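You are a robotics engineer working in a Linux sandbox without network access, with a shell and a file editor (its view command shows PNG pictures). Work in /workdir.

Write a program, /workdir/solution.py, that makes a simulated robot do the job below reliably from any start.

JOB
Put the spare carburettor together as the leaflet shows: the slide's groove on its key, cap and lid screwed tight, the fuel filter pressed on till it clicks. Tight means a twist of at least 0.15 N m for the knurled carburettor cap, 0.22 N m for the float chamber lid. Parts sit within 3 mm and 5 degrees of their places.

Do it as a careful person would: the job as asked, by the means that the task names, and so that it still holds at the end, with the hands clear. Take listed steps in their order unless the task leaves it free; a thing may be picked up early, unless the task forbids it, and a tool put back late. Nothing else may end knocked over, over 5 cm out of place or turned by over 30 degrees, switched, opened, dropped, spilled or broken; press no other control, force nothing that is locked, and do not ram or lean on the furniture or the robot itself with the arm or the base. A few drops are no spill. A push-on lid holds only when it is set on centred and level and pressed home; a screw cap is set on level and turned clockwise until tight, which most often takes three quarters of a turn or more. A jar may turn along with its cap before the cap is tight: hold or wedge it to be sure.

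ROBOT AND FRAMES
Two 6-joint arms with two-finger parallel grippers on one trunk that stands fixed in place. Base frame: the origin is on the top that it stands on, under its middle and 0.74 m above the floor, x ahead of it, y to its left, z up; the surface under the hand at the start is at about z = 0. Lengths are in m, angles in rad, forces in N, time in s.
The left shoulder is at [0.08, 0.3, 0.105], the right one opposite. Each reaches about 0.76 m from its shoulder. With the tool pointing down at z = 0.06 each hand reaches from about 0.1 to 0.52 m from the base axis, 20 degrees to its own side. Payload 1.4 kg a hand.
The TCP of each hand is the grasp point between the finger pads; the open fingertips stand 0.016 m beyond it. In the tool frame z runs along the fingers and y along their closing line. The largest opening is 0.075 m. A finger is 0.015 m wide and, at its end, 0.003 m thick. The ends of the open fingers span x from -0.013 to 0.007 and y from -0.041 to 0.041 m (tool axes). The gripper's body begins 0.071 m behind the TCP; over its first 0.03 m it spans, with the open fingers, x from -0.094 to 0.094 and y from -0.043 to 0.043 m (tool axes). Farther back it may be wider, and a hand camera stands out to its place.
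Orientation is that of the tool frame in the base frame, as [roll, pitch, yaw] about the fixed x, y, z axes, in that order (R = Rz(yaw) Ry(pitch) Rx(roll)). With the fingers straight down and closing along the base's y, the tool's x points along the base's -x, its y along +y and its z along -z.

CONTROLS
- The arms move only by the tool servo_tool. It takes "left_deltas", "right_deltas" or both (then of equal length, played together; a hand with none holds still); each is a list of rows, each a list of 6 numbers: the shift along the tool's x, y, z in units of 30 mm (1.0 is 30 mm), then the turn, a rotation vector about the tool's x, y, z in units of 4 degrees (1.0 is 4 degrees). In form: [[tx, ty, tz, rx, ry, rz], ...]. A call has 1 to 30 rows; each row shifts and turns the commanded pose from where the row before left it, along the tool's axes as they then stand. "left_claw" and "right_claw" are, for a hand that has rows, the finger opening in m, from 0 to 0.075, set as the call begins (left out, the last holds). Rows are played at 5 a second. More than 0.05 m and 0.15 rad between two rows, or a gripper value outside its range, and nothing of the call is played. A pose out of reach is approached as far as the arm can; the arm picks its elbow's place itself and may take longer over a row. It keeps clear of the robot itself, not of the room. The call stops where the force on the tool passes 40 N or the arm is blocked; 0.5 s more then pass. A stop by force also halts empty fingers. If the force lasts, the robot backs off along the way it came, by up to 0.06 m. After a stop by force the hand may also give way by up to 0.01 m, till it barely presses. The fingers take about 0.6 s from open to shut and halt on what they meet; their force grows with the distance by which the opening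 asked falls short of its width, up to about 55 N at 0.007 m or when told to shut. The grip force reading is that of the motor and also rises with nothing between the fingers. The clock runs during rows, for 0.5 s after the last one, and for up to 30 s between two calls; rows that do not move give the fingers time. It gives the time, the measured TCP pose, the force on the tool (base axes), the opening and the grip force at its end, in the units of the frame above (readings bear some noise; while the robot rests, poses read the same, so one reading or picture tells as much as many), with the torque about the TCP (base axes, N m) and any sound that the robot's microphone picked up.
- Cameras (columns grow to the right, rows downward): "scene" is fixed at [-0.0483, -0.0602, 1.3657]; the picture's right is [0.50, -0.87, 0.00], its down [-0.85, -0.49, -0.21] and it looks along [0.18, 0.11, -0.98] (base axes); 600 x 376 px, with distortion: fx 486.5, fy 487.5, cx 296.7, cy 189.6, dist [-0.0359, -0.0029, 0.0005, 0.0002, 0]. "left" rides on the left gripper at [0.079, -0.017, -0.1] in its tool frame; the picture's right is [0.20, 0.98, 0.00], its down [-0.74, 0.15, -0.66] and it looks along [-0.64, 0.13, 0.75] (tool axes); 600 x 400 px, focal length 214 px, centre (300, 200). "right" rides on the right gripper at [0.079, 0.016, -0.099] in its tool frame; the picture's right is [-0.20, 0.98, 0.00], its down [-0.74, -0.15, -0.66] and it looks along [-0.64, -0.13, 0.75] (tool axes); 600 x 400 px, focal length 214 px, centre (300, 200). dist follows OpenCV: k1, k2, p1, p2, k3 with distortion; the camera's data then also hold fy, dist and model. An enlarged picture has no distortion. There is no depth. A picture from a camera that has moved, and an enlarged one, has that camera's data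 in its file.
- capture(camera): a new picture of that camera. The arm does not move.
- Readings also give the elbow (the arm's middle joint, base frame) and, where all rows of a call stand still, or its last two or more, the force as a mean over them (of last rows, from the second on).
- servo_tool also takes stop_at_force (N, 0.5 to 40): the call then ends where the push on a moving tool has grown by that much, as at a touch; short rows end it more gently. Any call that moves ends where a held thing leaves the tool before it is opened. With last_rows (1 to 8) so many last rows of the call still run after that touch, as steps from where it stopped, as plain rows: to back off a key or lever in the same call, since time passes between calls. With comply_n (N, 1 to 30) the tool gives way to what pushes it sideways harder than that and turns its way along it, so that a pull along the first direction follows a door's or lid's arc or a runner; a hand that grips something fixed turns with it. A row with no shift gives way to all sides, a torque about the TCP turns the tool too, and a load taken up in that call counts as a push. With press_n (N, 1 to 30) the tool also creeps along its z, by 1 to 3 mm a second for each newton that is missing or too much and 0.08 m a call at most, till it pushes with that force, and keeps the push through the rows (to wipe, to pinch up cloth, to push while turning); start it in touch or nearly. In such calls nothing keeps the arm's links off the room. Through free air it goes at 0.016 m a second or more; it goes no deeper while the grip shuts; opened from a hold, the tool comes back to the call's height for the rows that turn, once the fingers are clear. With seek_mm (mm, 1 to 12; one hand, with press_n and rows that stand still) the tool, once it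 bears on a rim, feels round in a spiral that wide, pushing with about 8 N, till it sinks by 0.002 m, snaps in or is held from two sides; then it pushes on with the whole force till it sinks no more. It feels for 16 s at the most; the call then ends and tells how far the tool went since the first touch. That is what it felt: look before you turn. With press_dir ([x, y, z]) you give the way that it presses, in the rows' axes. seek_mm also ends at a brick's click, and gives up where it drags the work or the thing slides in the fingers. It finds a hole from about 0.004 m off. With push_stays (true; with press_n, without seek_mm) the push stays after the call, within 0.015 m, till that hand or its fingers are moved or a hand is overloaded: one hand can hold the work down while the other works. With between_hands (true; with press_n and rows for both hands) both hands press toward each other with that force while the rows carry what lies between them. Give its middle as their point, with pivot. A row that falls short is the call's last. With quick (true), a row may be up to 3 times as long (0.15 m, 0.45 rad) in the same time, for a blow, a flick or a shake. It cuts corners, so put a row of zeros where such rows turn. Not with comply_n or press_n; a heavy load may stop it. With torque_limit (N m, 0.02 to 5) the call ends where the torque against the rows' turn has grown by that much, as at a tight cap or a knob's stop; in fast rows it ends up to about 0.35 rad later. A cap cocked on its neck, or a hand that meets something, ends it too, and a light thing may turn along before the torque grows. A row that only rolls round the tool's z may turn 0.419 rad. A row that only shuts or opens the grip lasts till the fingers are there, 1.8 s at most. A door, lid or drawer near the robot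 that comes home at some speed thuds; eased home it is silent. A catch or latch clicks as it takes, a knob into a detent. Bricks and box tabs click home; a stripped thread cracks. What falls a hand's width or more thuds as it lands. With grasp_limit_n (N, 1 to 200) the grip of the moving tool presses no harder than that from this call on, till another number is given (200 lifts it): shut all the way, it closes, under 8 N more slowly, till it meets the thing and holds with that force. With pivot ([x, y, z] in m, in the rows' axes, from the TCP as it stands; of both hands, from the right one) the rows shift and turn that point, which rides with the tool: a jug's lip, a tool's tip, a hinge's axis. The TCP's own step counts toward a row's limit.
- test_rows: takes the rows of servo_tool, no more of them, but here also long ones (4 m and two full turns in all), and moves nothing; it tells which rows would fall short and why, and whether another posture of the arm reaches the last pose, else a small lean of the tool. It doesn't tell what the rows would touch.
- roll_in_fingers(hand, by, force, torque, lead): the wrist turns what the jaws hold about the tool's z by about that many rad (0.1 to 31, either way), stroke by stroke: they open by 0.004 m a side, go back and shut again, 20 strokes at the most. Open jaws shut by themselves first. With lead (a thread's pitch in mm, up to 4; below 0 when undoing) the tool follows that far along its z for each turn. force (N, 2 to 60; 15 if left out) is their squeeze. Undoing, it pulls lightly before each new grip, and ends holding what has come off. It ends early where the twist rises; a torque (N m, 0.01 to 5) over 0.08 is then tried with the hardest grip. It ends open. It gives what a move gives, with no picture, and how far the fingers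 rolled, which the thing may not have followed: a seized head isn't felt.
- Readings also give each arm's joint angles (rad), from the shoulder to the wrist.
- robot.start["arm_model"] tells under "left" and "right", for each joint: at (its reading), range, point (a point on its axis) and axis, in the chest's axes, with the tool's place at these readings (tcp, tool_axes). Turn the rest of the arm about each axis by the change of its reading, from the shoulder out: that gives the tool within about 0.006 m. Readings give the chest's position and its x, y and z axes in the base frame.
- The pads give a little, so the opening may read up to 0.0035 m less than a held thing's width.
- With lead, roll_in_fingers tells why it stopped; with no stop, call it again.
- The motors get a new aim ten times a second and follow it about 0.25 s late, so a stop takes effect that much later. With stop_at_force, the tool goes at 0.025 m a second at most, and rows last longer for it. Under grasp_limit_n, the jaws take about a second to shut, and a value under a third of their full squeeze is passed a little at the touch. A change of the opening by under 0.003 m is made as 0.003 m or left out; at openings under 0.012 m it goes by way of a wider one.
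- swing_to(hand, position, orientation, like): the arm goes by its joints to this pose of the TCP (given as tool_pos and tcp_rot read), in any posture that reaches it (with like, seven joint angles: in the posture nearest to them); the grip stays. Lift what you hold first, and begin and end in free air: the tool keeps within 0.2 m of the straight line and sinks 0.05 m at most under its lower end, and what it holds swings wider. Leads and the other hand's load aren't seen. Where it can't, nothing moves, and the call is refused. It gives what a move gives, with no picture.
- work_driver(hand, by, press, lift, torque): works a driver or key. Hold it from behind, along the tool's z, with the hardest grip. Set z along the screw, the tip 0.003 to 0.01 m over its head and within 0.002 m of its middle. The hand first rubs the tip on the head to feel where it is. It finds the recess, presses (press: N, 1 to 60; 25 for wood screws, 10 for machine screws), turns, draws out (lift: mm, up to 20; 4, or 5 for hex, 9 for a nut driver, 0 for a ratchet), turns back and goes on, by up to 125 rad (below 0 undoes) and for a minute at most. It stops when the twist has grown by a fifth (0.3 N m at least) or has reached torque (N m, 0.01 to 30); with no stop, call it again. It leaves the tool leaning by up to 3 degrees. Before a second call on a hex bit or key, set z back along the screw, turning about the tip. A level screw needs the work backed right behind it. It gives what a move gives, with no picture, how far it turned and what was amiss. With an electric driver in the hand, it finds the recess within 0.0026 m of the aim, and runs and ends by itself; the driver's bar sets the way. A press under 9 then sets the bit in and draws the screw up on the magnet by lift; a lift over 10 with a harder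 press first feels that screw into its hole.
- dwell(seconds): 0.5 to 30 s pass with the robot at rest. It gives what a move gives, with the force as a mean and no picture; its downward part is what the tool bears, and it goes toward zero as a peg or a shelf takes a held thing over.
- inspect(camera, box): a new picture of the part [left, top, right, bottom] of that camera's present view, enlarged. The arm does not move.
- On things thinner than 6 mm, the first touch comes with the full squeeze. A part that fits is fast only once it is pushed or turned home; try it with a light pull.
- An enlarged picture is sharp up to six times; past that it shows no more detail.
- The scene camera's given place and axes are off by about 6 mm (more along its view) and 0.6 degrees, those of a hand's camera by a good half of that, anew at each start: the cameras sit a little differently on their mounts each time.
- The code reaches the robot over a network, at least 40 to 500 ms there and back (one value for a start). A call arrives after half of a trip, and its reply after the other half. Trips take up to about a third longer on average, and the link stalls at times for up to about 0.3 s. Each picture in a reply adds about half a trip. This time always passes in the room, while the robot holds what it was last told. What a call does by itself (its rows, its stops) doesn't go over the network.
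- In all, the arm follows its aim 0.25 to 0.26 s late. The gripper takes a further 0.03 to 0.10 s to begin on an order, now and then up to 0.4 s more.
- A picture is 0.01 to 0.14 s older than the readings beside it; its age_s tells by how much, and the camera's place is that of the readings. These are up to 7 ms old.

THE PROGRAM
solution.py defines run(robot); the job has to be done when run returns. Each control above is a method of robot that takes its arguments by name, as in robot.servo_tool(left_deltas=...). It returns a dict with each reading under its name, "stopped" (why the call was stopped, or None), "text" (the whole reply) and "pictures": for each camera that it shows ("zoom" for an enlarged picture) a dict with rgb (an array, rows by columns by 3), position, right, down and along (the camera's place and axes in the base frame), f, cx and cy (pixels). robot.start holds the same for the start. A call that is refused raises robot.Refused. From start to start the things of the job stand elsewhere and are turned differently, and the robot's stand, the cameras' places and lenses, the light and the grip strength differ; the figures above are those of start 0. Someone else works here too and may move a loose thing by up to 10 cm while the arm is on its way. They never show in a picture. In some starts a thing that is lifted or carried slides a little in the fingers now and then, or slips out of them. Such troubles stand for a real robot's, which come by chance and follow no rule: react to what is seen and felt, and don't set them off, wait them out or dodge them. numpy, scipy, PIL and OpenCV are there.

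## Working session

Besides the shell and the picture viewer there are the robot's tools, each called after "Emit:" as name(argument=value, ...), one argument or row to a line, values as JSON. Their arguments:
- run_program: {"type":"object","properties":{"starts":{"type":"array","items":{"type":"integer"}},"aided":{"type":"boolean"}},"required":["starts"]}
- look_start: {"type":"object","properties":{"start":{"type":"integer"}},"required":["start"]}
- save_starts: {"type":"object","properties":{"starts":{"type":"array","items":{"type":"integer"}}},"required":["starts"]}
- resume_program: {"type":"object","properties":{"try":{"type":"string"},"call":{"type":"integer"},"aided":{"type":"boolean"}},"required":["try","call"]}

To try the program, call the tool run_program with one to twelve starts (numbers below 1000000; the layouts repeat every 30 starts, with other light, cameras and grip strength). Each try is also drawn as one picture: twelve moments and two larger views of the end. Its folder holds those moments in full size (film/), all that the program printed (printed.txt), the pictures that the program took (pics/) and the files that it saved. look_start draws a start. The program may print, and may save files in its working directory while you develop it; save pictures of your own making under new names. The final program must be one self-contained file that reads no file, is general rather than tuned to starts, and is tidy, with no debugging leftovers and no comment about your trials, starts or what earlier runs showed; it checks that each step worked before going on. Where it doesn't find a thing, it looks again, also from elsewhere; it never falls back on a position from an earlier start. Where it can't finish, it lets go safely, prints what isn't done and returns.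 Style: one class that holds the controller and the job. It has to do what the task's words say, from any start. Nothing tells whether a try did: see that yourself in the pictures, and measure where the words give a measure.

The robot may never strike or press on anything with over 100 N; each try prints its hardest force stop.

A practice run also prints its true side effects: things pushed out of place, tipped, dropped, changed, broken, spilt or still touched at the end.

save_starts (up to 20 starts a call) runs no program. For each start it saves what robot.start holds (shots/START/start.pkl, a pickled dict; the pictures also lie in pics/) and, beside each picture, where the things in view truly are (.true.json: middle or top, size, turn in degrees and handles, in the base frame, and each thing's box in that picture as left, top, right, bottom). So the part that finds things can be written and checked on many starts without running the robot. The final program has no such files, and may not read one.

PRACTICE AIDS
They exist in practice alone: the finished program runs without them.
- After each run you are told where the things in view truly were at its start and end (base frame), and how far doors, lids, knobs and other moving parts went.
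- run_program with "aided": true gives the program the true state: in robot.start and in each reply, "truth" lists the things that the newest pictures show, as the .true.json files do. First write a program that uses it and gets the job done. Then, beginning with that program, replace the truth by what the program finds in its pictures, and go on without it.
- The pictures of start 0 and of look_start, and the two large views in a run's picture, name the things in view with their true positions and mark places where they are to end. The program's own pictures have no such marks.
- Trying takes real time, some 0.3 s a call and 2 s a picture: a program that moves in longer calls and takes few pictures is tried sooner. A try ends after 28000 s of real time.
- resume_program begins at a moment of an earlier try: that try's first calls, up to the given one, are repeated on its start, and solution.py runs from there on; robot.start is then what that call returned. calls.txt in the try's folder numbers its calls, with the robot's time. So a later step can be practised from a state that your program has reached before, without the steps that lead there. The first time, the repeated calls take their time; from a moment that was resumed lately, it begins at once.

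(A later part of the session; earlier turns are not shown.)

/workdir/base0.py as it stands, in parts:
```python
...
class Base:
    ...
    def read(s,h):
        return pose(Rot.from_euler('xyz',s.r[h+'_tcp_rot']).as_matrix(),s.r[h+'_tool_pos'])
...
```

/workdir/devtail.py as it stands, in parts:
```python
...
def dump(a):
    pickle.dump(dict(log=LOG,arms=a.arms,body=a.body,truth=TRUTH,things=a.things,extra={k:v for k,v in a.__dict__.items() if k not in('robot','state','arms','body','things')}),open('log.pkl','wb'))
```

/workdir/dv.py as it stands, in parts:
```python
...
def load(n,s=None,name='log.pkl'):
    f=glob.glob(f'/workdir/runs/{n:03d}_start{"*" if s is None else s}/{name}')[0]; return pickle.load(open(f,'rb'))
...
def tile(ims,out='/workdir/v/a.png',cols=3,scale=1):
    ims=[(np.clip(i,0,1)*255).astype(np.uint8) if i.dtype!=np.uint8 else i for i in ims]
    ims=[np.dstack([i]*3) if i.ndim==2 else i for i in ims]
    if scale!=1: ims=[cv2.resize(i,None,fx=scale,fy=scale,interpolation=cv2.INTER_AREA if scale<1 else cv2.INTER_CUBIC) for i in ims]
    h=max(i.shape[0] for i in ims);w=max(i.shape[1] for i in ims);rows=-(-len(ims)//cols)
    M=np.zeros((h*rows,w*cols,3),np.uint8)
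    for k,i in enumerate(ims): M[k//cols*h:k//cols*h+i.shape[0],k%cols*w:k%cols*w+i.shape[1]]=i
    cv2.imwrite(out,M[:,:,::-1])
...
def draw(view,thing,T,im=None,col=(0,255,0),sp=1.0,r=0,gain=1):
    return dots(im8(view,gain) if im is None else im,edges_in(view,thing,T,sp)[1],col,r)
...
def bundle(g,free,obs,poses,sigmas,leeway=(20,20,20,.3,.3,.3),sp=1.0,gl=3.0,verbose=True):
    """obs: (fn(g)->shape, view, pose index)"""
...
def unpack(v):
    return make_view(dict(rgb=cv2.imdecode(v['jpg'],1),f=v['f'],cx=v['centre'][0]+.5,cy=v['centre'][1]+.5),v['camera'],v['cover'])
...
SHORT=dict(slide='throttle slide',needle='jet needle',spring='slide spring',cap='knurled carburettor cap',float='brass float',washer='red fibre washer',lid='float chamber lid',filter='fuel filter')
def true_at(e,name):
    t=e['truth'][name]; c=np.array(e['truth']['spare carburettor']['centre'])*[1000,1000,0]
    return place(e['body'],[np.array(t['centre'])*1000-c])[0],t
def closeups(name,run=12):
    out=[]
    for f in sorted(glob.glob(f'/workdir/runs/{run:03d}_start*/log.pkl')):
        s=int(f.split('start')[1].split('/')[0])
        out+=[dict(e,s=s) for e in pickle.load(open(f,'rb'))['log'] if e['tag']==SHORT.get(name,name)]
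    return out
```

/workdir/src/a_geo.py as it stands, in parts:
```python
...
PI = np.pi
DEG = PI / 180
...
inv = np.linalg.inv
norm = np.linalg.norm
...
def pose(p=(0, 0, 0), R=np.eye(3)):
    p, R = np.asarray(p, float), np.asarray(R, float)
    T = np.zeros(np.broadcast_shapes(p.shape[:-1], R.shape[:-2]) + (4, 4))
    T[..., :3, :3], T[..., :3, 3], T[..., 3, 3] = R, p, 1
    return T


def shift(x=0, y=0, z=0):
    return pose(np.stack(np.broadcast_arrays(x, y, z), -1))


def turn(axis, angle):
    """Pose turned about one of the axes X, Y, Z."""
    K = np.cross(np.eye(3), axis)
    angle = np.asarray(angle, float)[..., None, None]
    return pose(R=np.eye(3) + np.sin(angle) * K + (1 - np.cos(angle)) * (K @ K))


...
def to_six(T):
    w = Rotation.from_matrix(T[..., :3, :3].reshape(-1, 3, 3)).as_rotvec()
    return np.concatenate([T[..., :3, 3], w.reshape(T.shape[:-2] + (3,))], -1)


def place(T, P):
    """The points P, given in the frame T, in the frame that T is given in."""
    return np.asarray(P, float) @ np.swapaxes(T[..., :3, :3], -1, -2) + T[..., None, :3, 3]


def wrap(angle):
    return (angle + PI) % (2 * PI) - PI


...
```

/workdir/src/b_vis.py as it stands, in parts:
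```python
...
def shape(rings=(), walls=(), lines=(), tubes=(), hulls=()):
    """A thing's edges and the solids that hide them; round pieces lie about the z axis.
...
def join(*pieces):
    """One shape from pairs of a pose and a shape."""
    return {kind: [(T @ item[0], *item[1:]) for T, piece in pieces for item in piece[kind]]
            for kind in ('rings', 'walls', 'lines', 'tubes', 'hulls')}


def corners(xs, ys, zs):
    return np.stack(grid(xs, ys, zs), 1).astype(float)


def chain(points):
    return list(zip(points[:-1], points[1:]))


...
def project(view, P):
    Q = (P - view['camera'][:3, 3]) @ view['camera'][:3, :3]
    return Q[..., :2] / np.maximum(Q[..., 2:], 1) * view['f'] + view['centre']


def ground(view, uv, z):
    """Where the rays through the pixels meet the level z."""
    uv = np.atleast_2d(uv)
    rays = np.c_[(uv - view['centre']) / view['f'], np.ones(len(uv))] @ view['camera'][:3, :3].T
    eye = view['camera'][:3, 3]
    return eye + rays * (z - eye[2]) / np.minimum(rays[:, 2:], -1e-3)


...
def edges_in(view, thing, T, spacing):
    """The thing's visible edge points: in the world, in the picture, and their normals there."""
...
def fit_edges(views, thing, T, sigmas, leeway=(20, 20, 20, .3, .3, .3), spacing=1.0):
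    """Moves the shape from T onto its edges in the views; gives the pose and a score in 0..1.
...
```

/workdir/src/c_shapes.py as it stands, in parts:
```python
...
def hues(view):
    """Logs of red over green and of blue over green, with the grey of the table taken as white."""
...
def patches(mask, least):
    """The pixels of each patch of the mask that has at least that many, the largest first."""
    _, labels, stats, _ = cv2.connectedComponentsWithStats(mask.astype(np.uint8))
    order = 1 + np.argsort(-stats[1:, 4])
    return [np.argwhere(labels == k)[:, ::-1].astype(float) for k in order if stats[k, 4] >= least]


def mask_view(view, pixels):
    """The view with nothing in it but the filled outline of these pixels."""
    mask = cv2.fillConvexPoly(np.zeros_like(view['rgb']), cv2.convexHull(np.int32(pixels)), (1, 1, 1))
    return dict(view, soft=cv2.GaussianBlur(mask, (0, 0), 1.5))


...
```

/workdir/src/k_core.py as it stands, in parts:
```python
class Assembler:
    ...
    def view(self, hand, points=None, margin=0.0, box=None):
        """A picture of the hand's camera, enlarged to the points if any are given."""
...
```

View /workdir/v/a.png

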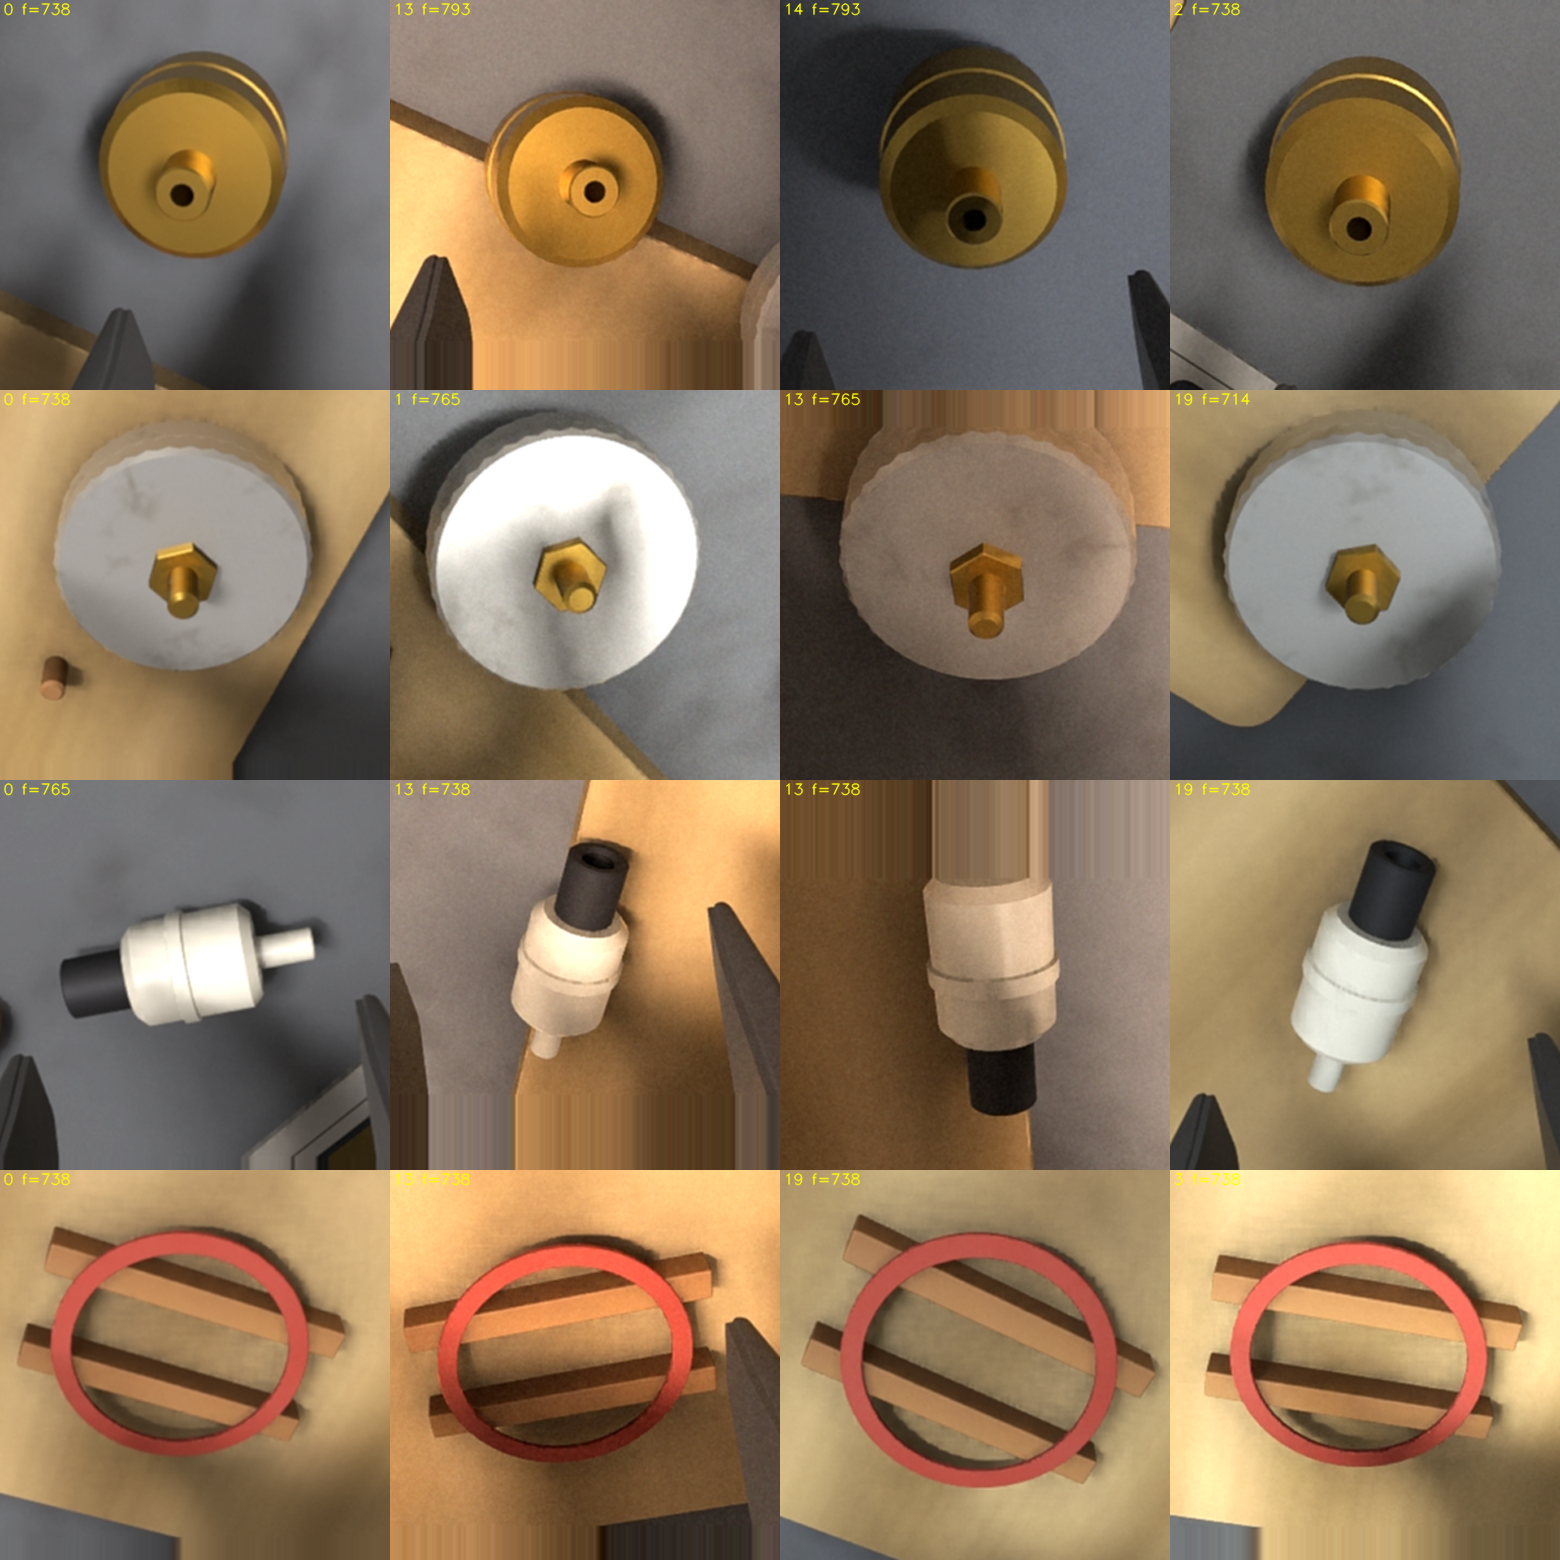

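```bash
cd /workdir && cat >> src/b_vis.py <<'E'


def edge_maps(view, pixels):
    """How clear an edge of each of twelve directions is, on a grid that is that many pixels wide."""
    small = cv2.resize(view['soft'], None, fx=1 / pixels, fy=1 / pixels, interpolation=cv2.INTER_AREA)
    du, dv = (cv2.Sobel(small, -1, k, 1 - k, scale=1 / 8) for k in (1, 0))
    maps = []
    for a in np.arange(12) * PI / 12:
        across, along = norm(du * np.cos(a) + dv * np.sin(a), axis=2), norm(dv * np.cos(a) - du * np.sin(a), axis=2)
        clear = np.maximum(across - 1.5 * along, 0)
        maps.append(cv2.blur(cv2.dilate(np.float32(clear / (clear + 0.015)), np.ones((3, 3))), (3, 3)))
    return np.array(maps)


def slide_about(view, thing, guesses, reach, grain=0.6):
    """Shifts each guess, level and by up to reach mm, to where it best matches the edges.

    Gives the shifted poses, the best first.
    """
    pixels = max(1.0, grain * view['f'] / norm(guesses[0][:3, 3] - view['camera'][:3, 3]))
    n = int(reach / grain)
    maps = np.pad(edge_maps(view, pixels), ((0, 0), (n + 1, n + 1), (n + 1, n + 1)))
    windows = np.lib.stride_tricks.sliding_window_view(maps, (2 * n + 1, 2 * n + 1), (1, 2))
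    found = []
    for T in guesses:
        P, uv, normals = edges_in(view, thing, T, 3 * grain)
        if len(P) < 12:
            continue
        way = np.round(np.arctan2(normals[:, 1], normals[:, 0]) * 12 / PI).astype(int) % 12
        u, v = ((uv.T + 0.5) / pixels + 1).astype(int)
        merit = windows[way, v, u].sum(0) / (len(P) + 5)
        moved = (np.array(np.unravel_index(merit.argmax(), merit.shape))[::-1] - n) * pixels
        middle = P.mean(0)
        found.append((merit.max(), pose(ground(view, project(view, middle) + moved, middle[2])[0] - middle) @ T))
    return [T for _, T in sorted(found, key=lambda item: -item[0])]
E
cat > pm.py <<'E'
from dv import *
def m_slide(g):
    w=g['gw']; x=-np.sqrt(100-w*w); d=-g['gd']
    return shape(rings=[(g['ro'],g['zo'],0),(g['ri'],g['zi'],0),(g['rb'],g['zb'],0)],walls=[(g['rw'],1,g['rw'],33)],
      lines=chain([(x,w,.5),(x,w,33.8),(d,w,33.8),(d,-w,33.8),(x,-w,33.8),(x,-w,.5)]),tubes=[(6.5,10,0,33.8),(1.6,10,0,6)])
def m_cap(g):
    return shape(rings=[(g['ro'],g['zo'],0),(g['rb'],0,0),(g['ra'],g['za'],0),(g['rh'],g['za'],0),(g['rx'],g['zx'],0)],walls=[(g['rw'],1,g['rw'],11),(g['rs'],16,g['rs'],22)],
      tubes=[(0,17.2,0,g['zo']),(0,5,12,g['zx']),(0,3,12,g['za'])])
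def m_lid(g):
    return shape(rings=[(g['ro'],g['zo'],0),(g['rb'],0,0),(g['ra'],g['za'],0),(g['rx'],g['zx'],0)],walls=[(g['rw'],1,g['rw'],11),(g['rs'],17,g['rs'],25)],
      tubes=[(0,25,0,g['zo']),(0,6,12,g['zx']),(0,2.7,12,g['za'])])
def m_float(g):
    return shape(rings=[(g['rt'],g['zt'],0),(g['ro'],g['zo'],0),(g['rm'],g['zm'],0),(g['rb'],g['zb'],0),(g['ra'],36,0),(g['rh'],36,0),(g['rs'],g['zt'],0)],walls=[(g['rw'],3,g['rw'],22),(g['rs'],27,g['rs'],35)],
      tubes=[(0,16.7,g['zb'],g['zo']),(0,15,0,g['zt']),(0,4.4,20,36)])
def m_filter(g):
    return shape(rings=[(g['rs'],0,0),(g['rs'],g['z1'],0),(g['r1'],g['z1'],0),(g['rw'],g['z2'],0),(g['rr'],g['z3'],0),(g['rr'],g['z4'],0),(g['rw'],g['z5'],0),(g['r1'],g['z6'],0),(g['rt'],g['z7'],0)],
      walls=[(g['rs'],.5,g['rs'],13),(g['rw'],17,g['rw'],25),(g['rw'],29,g['rw'],37),(g['rt'],41,g['rt'],48),(g['r1'],g['z1'],g['rw'],g['z2']),(g['rw'],g['z5'],g['r1'],g['z6'])],
      tubes=[(0,g['rs'],0,20),(0,g['r1'],g['z1'],g['z6']),(0,g['rw'],g['z2'],g['z5']),(0,g['rr'],g['z3'],g['z4']),(0,g['rt'],30,g['z7'])])
def m_washer(g):
    return shape(rings=[(g['ro'],2,-1),(g['ro'],0,1),(g['ri'],2,1),(g['ri'],0,-1)],tubes=[(g['ri'],g['ro'],0,2)])
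def m_spring(g):
    return shape(rings=[(g['r'],g['z0'],0),(g['r'],g['z1'],0)],walls=[(g['rw'],1,g['rw'],25)],tubes=[(0,g['r'],g['z0'],g['z1'])])
def m_needle(g):
    b=g['b']; e=b-2.5; c=g['c']; z=g['zt']; L=[]
    for k in range(4):
        R=turn(Z,k*PI/2); L+=[place(R,[(b,-e,z),(b,e,z)]),place(R,[(b,-e,-2),(b,e,-2)])]
    return join((shift(),shape(rings=[(g['rt'],44,0),(g['ro'],g['zo'],0)],walls=[(g['ro'],34.5,g['ro'],42.5)],lines=L,tubes=[(0,3.5,30,g['zo'])],hulls=[corners((-b,b),(-b,b),(-2,z))])))
G=dict(slide=dict(ro=9.8,zo=33.8,ri=6.6,zi=33.6,rb=9.9,zb=.2,rw=10,gw=2,gd=7.8),cap=dict(ro=17.2,zo=12,rb=17.3,ra=3.4,za=26,rh=1.5,rx=5.2,zx=15,rw=17.4,rs=3.1),
 lid=dict(ro=25,zo=12,rb=25.3,ra=2.4,za=26,rx=6.3,zx=15,rw=25.4,rs=2.8),float=dict(rt=15,zt=26,ro=16.8,zo=24,rm=17,zm=13,rb=16.7,zb=2,ra=4.4,rh=1.8,rs=4.5,rw=16.8),
 filter=dict(rs=6,z1=14,r1=7,rw=9.3,z2=16,rr=10,z3=26,z4=28,z5=38,z6=40,rt=2.8,z7=49),washer=dict(ro=25.5,ri=21.7),spring=dict(r=5.9,z0=.3,z1=25.7,rw=5.9),needle=dict(b=9.5,c=9,zt=34,rt=2.5,ro=3.5,zo=43))
MID=dict(slide=17,cap=13,lid=13,float=18,filter=24.5,washer=1,spring=13,needle=22)
FN={n:globals()['m_'+n] for n in G}
def spring_view(v,c):
    red,blue=hues(v); P=patches(blue-red>0.35,30); u=project(v,c)
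    P=[p for p in P if norm(p.mean(0)-u)<25*v['f']/170]
    return mask_view(v,np.vstack(P)) if P else v
E
cat > t5.py <<'E'
from pm import *
out={}
for n in sys.argv[1:]:
    g=G[n]; fn=FN[n]; obs=[];poses=[];t0=time.time(); scs=[]
    for e in closeups(n):
        v=unpack(e['view']); c,t=true_at(e,SHORT[n]); yaw=np.arange(0,360,15)*DEG
        if n=='spring': v=spring_view(v,c)
        if t['tilt']<3: R=turn(Z,yaw if n=='slide' else np.array([t['yaw']*DEG]))
        else: R=turn(Z,yaw)@turn(Y,t['tilt']*DEG)
        if n=='slide' and t['tilt']>3: continue
        gs=slide_about(v,fn(g),pose(c)@R@shift(z=-MID[n]),10)
        fits=[fit_edges([v],fn(g),T,(1.2,1,.7,.5,.4,.3),(4,4,2,*[.03 if t['tilt']<3 else .1]*2,.3),0.6) for T in gs[:3]]
        if not fits: continue
        T,sc=max(fits,key=lambda f:f[1]); scs.append(sc)
        if sc>.3:
            mid=place(T,[(0,0,MID[n])])[0]; obs.append((fn,v,len(poses))); 
            # prior: true height and tilt
            ray=mid-v['camera'][:3,3]; T=pose(ray*(c[2]-mid[2])/ray[2])@T
            if t['tilt']<3: T=pose(place(T,[(0,0,MID[n])])[0])@turn(Z,np.arctan2(T[1,0],T[0,0]))@shift(z=-MID[n])
            poses.append(T)
    print(n,np.array(scs),time.time()-t0)
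    start=[T.copy() for T in poses]
    fixed=dict(slide=['zo'],cap=['za'],lid=['za'],filter=['z7'],needle=['c']).get(n,[])
    g=bundle(g,[f for f in g if f not in fixed],obs,poses,[1,.8,.6,.5,.4,.3,.3,.25],(4,4,1.5,.015,.015,.3),sp=.6,gl=1.5)
    d=np.array([np.r_[T[2,3]-S[2,3],57*to_six(T@inv(S))[3:5]] for T,S in zip(poses,start)]); print('dz,tilt',d.mean(0),d.std(0))
    pickle.dump((g,poses),open(f'v/m_{n}.pkl','wb'))
    for k in (0,len(obs)//3,2*len(obs)//3,len(obs)-1):
        v=obs[k][1]; u=project(v,place(poses[k],[(0,0,MID[n])]))[0]; w=260 if n in('lid','washer','filter') else 190
        v2=dict(v,rgb=cv2.resize(cv2.getRectSubPix(v['rgb'],(w,w),tuple(map(float,u))),(380,380),interpolation=cv2.INTER_CUBIC),f=v['f']*380/w,centre=(v['centre']-u)*380/w+189.5)
        out[n,k]=draw(v2,fn(g),poses[k],gain=1.3,r=.9,sp=1.3)
tile(list(out.values()),cols=4)
E
python3 t5.py slide spring cap needle
```

```text
slide [0.66 0.66 0.63 0.58 0.62 0.63 0.61 0.56 0.59 0.55 0.66 0.93 0.56 0.57 0.63] 1.8981332778930664
score 0.63 ro=9.59(0.02) ri=6.71(0.02) zi=34.00(0.03) rb=9.77(0.03) zb=0.89(0.18) rw=9.76(0.02) gw=1.89(0.04) gd=6.68(0.04)
dz,tilt [-1.33 -0.05 -0.15] [1.18 0.43 0.38]
spring [0.4  0.68 0.74 0.77 0.76 0.65 0.71 0.67 0.43 0.54 0.49 0.71 0.79 0.74 0.68 0.79 0.76 0.58 0.58 0.59] 1.3909945487976074
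score 0.70 r=5.57(0.03) z0=1.34(0.85) z1=25.45(0.75) rw=5.55(0.03)
dz,tilt [ 0.02  0.02 -0.17] [2.37 0.56 0.57]
cap [0.48 0.51 0.5  0.5  0.55 0.5  0.5  0.51 0.51 0.52 0.54 0.49 0.58 0.6  0.47 0.49 0.42 0.47 0.53 0.53 0.47 0.49 0.53] 1.8074347972869873
score 0.45 ro=16.78(0.03) zo=13.75(0.04) rb=16.93(0.04) ra=3.43(0.01) rh=1.33(0.01) rx=5.47(0.02) zx=16.03(0.05) rw=16.95(0.03) rs=3.33(0.02)
dz,tilt [ 0.12  0.35 -0.11] [1.2  0.69 0.59]
needle [0.62 0.61 0.59 0.69 0.65 0.69 0.73 0.76 0.7  0.62 0.66 0.68 0.67 0.59 0.69 0.65 0.7  0.71 0.59 0.69 0.7  0.67 0.73 0.7 ] 1.223994493484497
score 0.72 b=9.57(0.02) zt=33.52(0.04) rt=2.59(0.01) ro=3.62(0.01) zo=42.88(0.04)
dz,tilt [-0.33  0.13 -0.33] [0.66 0.35 0.31]
```

View /workdir/v/a.png

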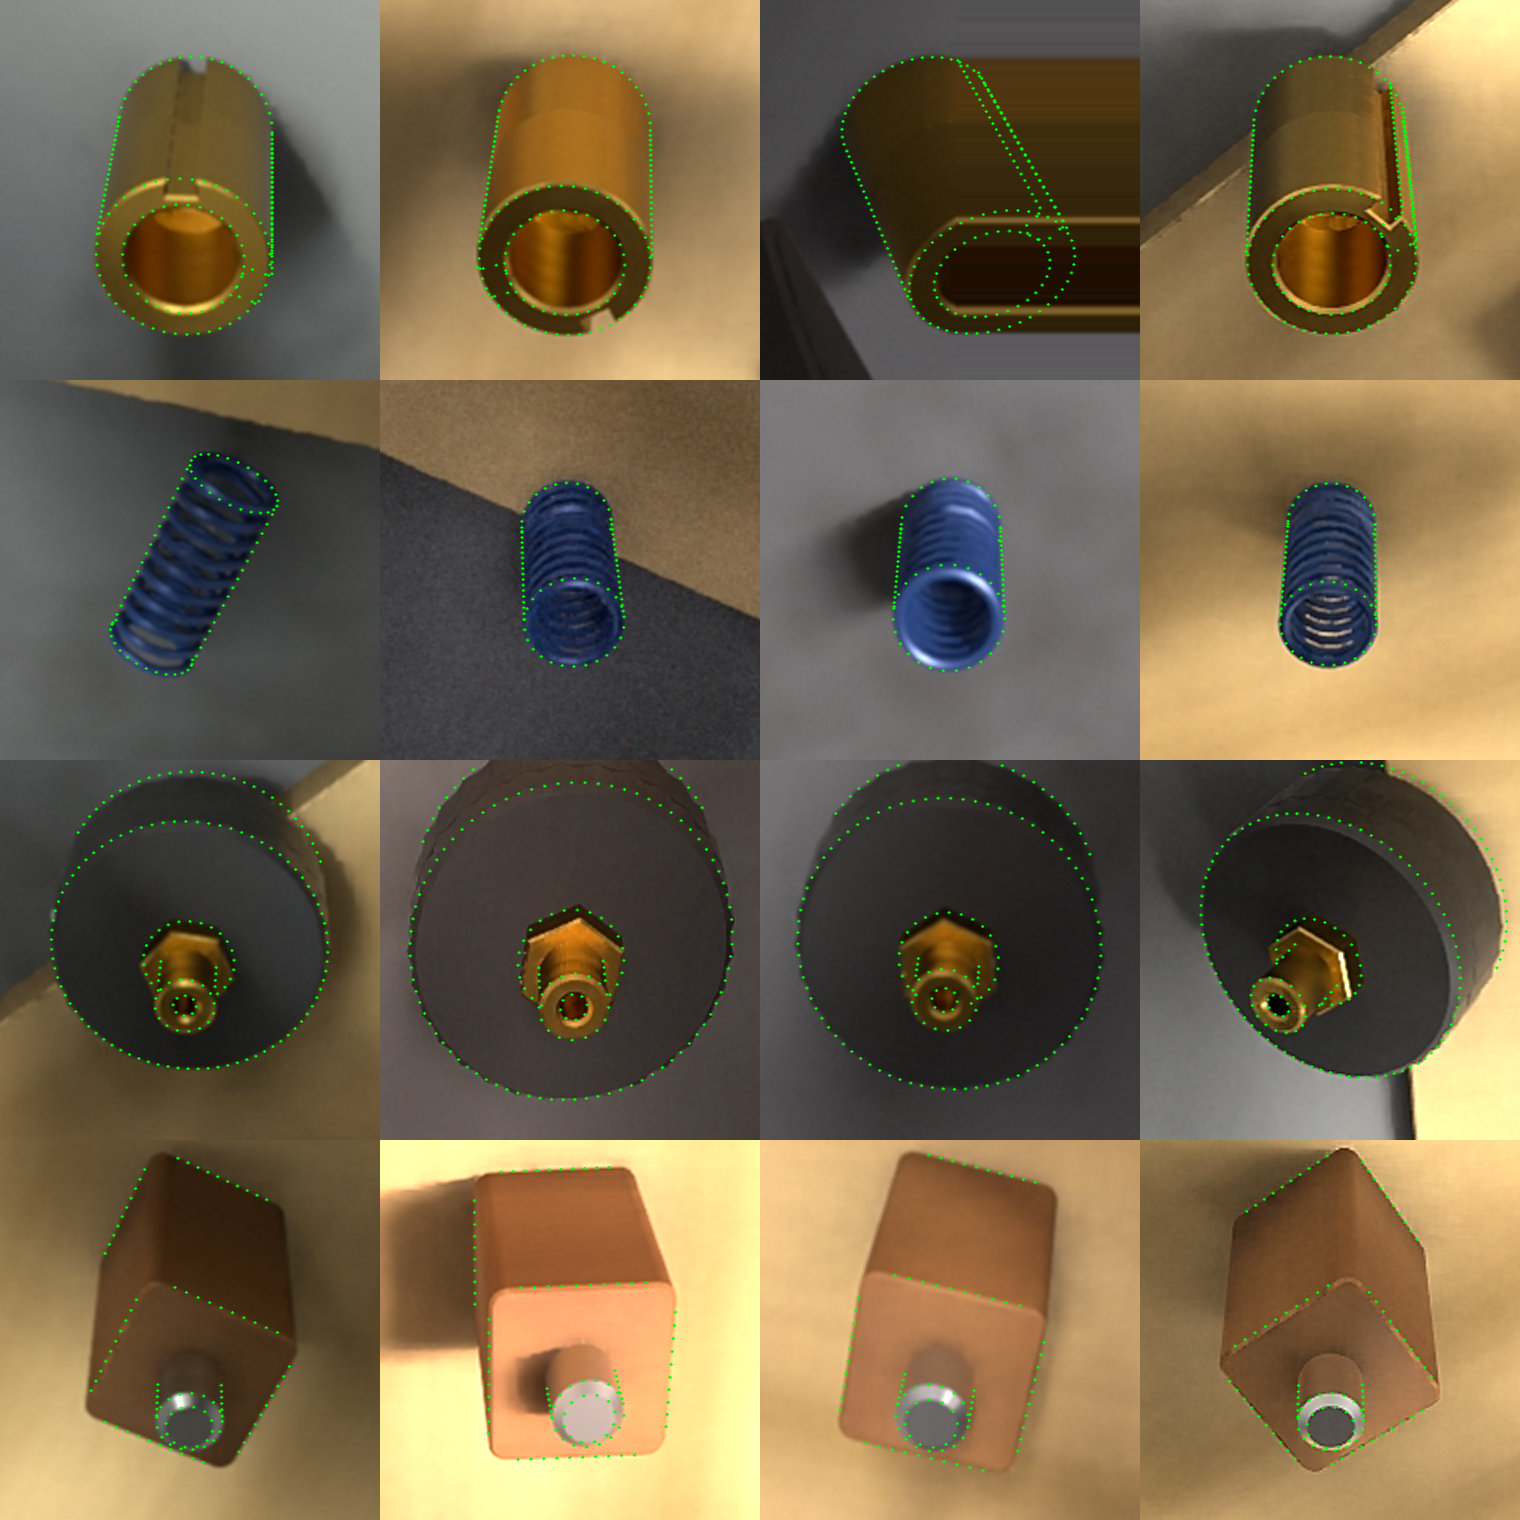

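```bash
cd /workdir && python3 - <<'E'
s=open('pm.py').read()
s=s.replace("return shape(rings=[(g['ro'],g['zo'],0),(g['rb'],0,0),(g['ra'],g['za'],0),(g['rh']","return shape(rings=[(g['rt'],g['zt'],0),(g['ro'],g['zo'],-1),(g['rb'],0,0),(g['ra'],g['za'],0),(g['rh']")
s=s.replace("tubes=[(0,17.2,0,g['zo']),","tubes=[(0,16.8,0,g['zo']),(0,15.5,0,g['zt']),")
s=s.replace("cap=dict(ro=17.2,zo=12,rb=17.3,ra=3.4,za=26,rh=1.5,rx=5.2,zx=15,rw=17.4,rs=3.1)","cap=dict(rt=15.9,zt=14,ro=16.9,zo=13,rb=16.9,ra=3.4,za=26,rh=1.4,rx=5.4,zx=16,rw=16.95,rs=3.3)")
s=s.replace("return shape(rings=[(g['ro'],g['zo'],0),(g['rb'],0,0),(g['ra'],g['za'],0),(g['rx']","return shape(rings=[(g['rt'],g['zt'],0),(g['rb'],0,0),(g['ra'],g['za'],0),(g['rx']").replace("tubes=[(0,25,0,g['zo']),","tubes=[(0,25,0,g['zt']-1),(0,24,0,g['zt']),").replace("lid=dict(ro=25,zo=12,","lid=dict(rt=24.5,zt=12,")
s=s.replace("slide=dict(ro=9.8,zo=33.8,ri=6.6,zi=33.6,rb=9.9,zb=.2,rw=10,gw=2,gd=7.8)","slide=dict(ro=9.65,zo=33.8,ri=6.75,zi=33.9,rb=9.8,zb=.8,rw=9.82,gw=1.9,gd=7.6)").replace("x=-np.sqrt(100-w*w)","x=-np.sqrt(g['rw']**2-w*w)").replace("(6.5,10,0,33.8),(1.6,10,0,6)","(6.3,g['rw'],0,33.8),(1.6,g['rw'],0,6)")
s+='''
NOTCH=shape(lines=chain([(-9.5,1.9,33.8),(-7.6,1.9,33.8),(-7.6,-1.9,33.8),(-9.5,-1.9,33.8)]))
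def find_groove(v,T):
    return slide_about(v,join((shift(),NOTCH),(shift(),NOTCH)),T@turn(Z,np.arange(0,360,3)*DEG),0.25,0.2)[0]
'''
open('pm.py','w').write(s)
s=open('t5.py').read()
s=s.replace("        T,sc=max(fits,key=lambda f:f[1]); scs","""        T,sc=max(fits,key=lambda f:f[1])
        if n=='slide':
            T2=find_groove(v,T); T,sc=fit_edges([v],fn(g),T2,(.4,.3,.25),(4,4,2,.03,.03,.3),0.6); print(e['s'],'groove',round(np.degrees(wrap(np.arctan2(T[1,0],T[0,0])-np.arctan2(e['body'][1,0],e['body'][0,0])-t['yaw']*DEG)),1),end='; ')
        scs""").replace("yaw if n=='slide' else np.array","np.array")
open('t5.py','w').write(s)
E
python3 t5.py slide cap; cp v/a.png v/b.png; python3 t5.py float lid filter washer
```

```text
0 groove 90.3; 0 groove 89.9; 0 groove 93.3; 1 groove 92.1; 1 groove 90.5; 1 groove 90.7; 13 groove 88.6; 14 groove 89.9; 14 groove 92.2; 14 groove 90.4; 2 groove -66.2; float [0.5  0.52 0.57 0.49 0.53 0.58 0.52 0.51 0.53 0.55 0.5  0.54 0.58 0.53 0.52 0.6  0.52 0.54 0.57 0.49 0.51 0.53] 1.6090216636657715
score 0.71 rt=14.05(0.03) zt=26.34(0.04) ro=15.97(0.03) zo=24.19(0.05) rm=16.56(0.04) zm=14.31(0.07) rb=17.13(0.59) zb=2.99(1.09) ra=4.20(0.01) rh=1.86(0.01) rs=4.67(0.01) rw=16.44(0.04)
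dz,tilt [-0.06  0.04 -0.02] [0.81 0.28 0.23]
lid [0.46 0.46 0.53 0.58 0.58 0.61 0.47 0.47 0.47 0.46 0.47 0.52 0.46 0.44 0.49 0.51 0.49 0.43 0.61 0.42 0.44 0.41 0.52] 1.7650320529937744
score 0.46 rt=24.11(0.05) zt=12.77(0.05) rb=24.91(0.05) ra=2.83(0.01) rx=6.26(0.02) zx=15.60(0.05) rw=24.93(0.05) rs=2.93(0.01)
dz,tilt [ 0.18 -0.17 -0.13] [1.27 0.76 0.51]
filter [0.38 0.29 0.34 0.33 0.46 0.42 0.32 0.37 0.4  0.31 0.24 0.29 0.34 0.32 0.38 0.27] 2.5539445877075195
score 0.48 rs=5.82(0.01) z1=12.87(0.03) r1=7.81(0.02) rw=9.84(0.01) z2=14.90(0.03) rr=10.55(0.02) z3=25.04(0.03) z4=25.76(0.03) z5=36.02(0.03) z6=37.96(0.03) rt=2.97(0.02)
dz,tilt [-1.88  1.52  0.  ] [1.9  2.15 0.87]
washer [0.58 0.64 0.63 0.64 0.51 0.61 0.6  0.64 0.62 0.66 0.54 0.65 0.57 0.67 0.66 0.66] 0.7691624164581299
score 0.62 ro=24.60(0.06) ri=21.14(0.05)
dz,tilt [-0.53  0.05  0.01] [0.64 0.48 0.5 ]Traceback (most recent call last):
  File "/workdir/t5.py", line 16, in <module>
    T2=find_groove(v,T); T,sc=fit_edges([v],fn(g),T2,(.4,.3,.25),(4,4,2,.03,.03,.3),0.6); print(e['s'],'groove',round(np.degrees(wrap(np.arctan2(T[1,0],T[0,0])-np.arctan2(e['body'][1,0],e['body'][0,0])-t['yaw']*DEG)),1),end='; ')
  File "/workdir/pm.py", line 40, in find_groove
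    return slide_about(v,join((shift(),NOTCH),(shift(),NOTCH)),T@turn(Z,np.arange(0,360,3)*DEG),0.25,0.2)[0]
           ~~~~~~~~~~~~~~~~~~~~~~~~~~~~~~~~~~~~~~~~~~~~~~~~~~~~~~~~~~~~~~~~~~~~~~~~~~~~~~~~~~~~~~~~~~~~~~^^^
IndexError: list index out of range
```

View /workdir/v/a.png

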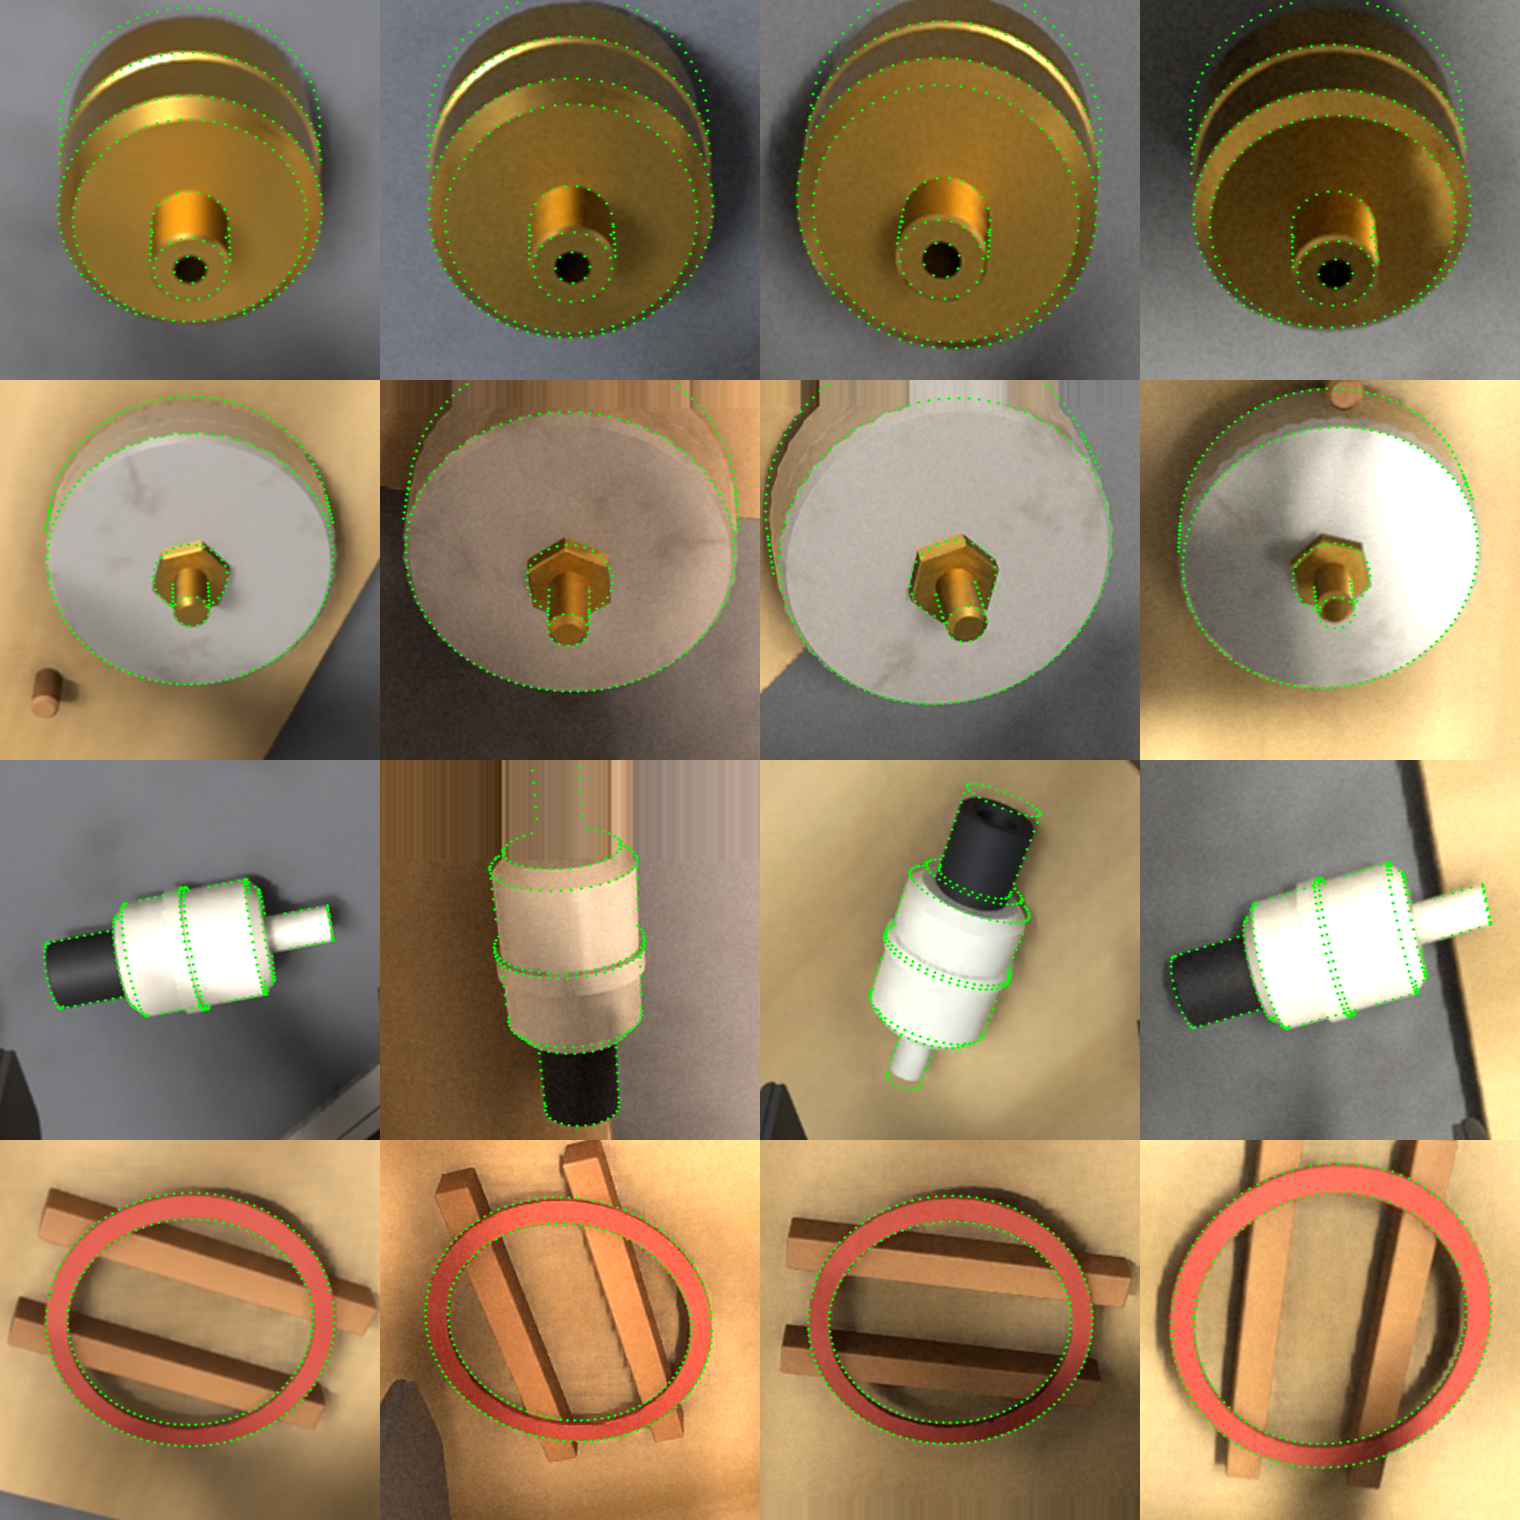

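```bash
cd /workdir && python3 - <<'E'
from dv import *
print({n:t.get('size') for n,t in load(12,0)['truth'].items()})
s=open('pm.py').read()
s=s.replace("float=dict(rt=15,zt=26,ro=16.8,zo=24,rm=17,zm=13,rb=16.7,zb=2,ra=4.4,rh=1.8,rs=4.5,rw=16.8)","float=dict(rt=14,zt=26.2,ro=16,zo=24.1,rm=16.5,zm=14.2,rb=16,zb=2,ra=4.2,rh=1.86,rs=4.6,rw=16.05)").replace("tubes=[(0,16.7,g['zb'],g['zo']),(0,15,0,g['zt'])","tubes=[(0,g['rb'],g['zb'],g['zo']),(0,14,0,g['zt'])")
s=s.replace("rings=[(g['rt'],g['zt'],0),(g['rb'],0,0),(g['ra'],g['za'],0),(g['rx']","rings=[(g['rt'],g['zt'],1),(g['ro'],g['zo'],0),(g['rb'],0,0),(g['ra'],g['za'],0),(g['rc'],g['zc'],-1),(g['rx']").replace("lid=dict(rt=24.5,zt=12,rb=25.3,ra=2.4,za=26,rx=6.3,zx=15,rw=25.4,rs=2.8)","lid=dict(rt=23.4,zt=13,ro=24.6,zo=11.8,rb=24.9,ra=2.1,za=26,rc=2.9,zc=25.1,rx=6.3,zx=15.6,rw=24.9,rs=2.95)").replace("tubes=[(0,25,0,g['zt']-1),(0,24,0,g['zt']),","tubes=[(0,24.6,0,g['zo']),(0,23,0,g['zt']),")
s=s.replace("filter=dict(rs=6,z1=14,r1=7,rw=9.3,z2=16,rr=10,z3=26,z4=28,z5=38,z6=40,rt=2.8,z7=49)","filter=dict(rs=5.8,z1=13,r1=7.8,rw=9.8,z2=15,rr=10.5,z3=22.3,z4=25.3,z5=36,z6=38,rt=3,z7=49)")
open('pm.py','w').write(s)
s=open('t5.py').read().replace("        if n=='slide' and t['tilt']>3: continue","        if n=='slide' and (t['tilt']>3 or e['s']==2): continue").replace("filter=['z7'],","")
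s=s.replace("sc>.3:","sc>.36:").replace("R=turn(Z,yaw)@turn(Y,t['tilt']*DEG)","R=turn(Z,np.arange(0,360,5)*DEG)@turn(Y,t['tilt']*DEG)").replace("for k in (0,len(obs)//3,2*len(obs)//3,len(obs)-1):","for k in (1,len(obs)//2,len(obs)-2):").replace("cols=4","cols=6,scale=.8")
open('t5.py','w').write(s)
E
python3 t5.py slide cap float lid filter
```

```text
{'spare carburettor': [0.16, 0.12, 0.092], 'throttle slide': [0.02, 0.02, 0.034], 'jet needle': [0.007, 0.007, 0.044], 'slide spring': [0.012, 0.012, 0.026], 'brass float': [0.034, 0.034, 0.036], 'red fibre washer': [0.051, 0.051, 0.002], 'float chamber lid': [0.051, 0.051, 0.026], 'fuel filter': [0.02, 0.02, 0.049], 'slide parts board': [0.2, 0.19, 0.045], 'float parts board': [0.2, 0.19, 0.019], 'carburettor leaflet': [0.42, 0.193, 0.265], 'knurled carburettor cap': [0.035, 0.035, 0.026]}
0 groove 90.3; 0 groove 89.9; 0 groove 93.3; 1 groove 92.1; 1 groove 90.5; 1 groove 90.7; 13 groove 88.6; 14 groove 89.9; 14 groove 92.2; 14 groove 90.4; 9 groove 91.1; 9 groove 92.2; 9 groove 90.2; slide [0.52 0.67 0.63 0.51 0.58 0.66 0.71 0.56 0.55 0.53 0.56 0.57 0.63] 3.429579257965088
score 0.62 ro=9.52(0.03) ri=6.61(0.02) zi=34.08(0.03) rb=9.67(0.04) zb=1.49(0.20) rw=9.63(0.03) gw=1.54(0.02) gd=7.45(0.05)
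dz,tilt [-0.02  0.01 -0.07] [1.01 0.59 0.51]
cap [0.44 0.41 0.49 0.51 0.54 0.5  0.53 0.51 0.55 0.51 0.52 0.46 0.69 0.64 0.43 0.45 0.54 0.47 0.52 0.54 0.57 0.52 0.57] 2.20660138130188
score 0.53 rt=16.31(0.03) zt=14.40(0.03) ro=16.97(0.03) zo=13.34(0.05) rb=16.91(0.03) ra=3.49(0.01) rh=1.30(0.02) rx=5.54(0.02) zx=15.66(0.05) rw=17.12(0.03) rs=3.40(0.02)
dz,tilt [-1.8   0.14 -0.07] [1.33 0.44 0.37]
float [0.6  0.63 0.7  0.61 0.6  0.65 0.68 0.61 0.65 0.7  0.62 0.67 0.74 0.64 0.66 0.76 0.61 0.68 0.74 0.58 0.64 0.59] 1.755319356918335
score 0.69 rt=14.05(0.03) zt=26.35(0.04) ro=15.97(0.03) zo=24.20(0.05) rm=16.54(0.04) zm=14.30(0.07) rb=15.96(0.04) zb=2.87(0.11) ra=4.20(0.01) rh=1.86(0.01) rs=4.66(0.01) rw=16.42(0.04)
dz,tilt [-0.05 -0.05 -0.04] [0.86 0.16 0.2 ]
lid [0.42 0.41 0.46 0.53 0.51 0.48 0.47 0.51 0.46 0.45 0.47 0.43 0.43 0.44 0.46 0.47 0.5  0.45 0.49 0.45 0.46 0.44 0.47] 2.5581107139587402
score 0.52 rt=23.87(0.04) zt=12.81(0.06) ro=24.71(0.04) zo=11.17(0.05) rb=24.94(0.04) ra=2.16(0.02) rc=2.95(0.03) zc=24.33(0.18) rx=6.07(0.02) zx=15.30(0.05) rw=24.98(0.04) rs=2.97(0.01)
dz,tilt [-0.75  0.04 -0.07] [0.55 0.36 0.29]
filter [0.55 0.61 0.55 0.61 0.61 0.6  0.6  0.57 0.56 0.56 0.54 0.54 0.67 0.54 0.55 0.55] 4.339870452880859
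score 0.61 rs=5.71(0.01) z1=12.22(0.03) r1=7.68(0.02) rw=9.69(0.02) z2=14.24(0.03) rr=10.43(0.02) z3=21.35(0.05) z4=24.03(0.05) z5=34.77(0.07) z6=36.73(0.07) rt=2.86(0.02) z7=47.32(0.09)
dz,tilt [ 0.08  0.12 -0.04] [0.79 0.81 0.28]
```

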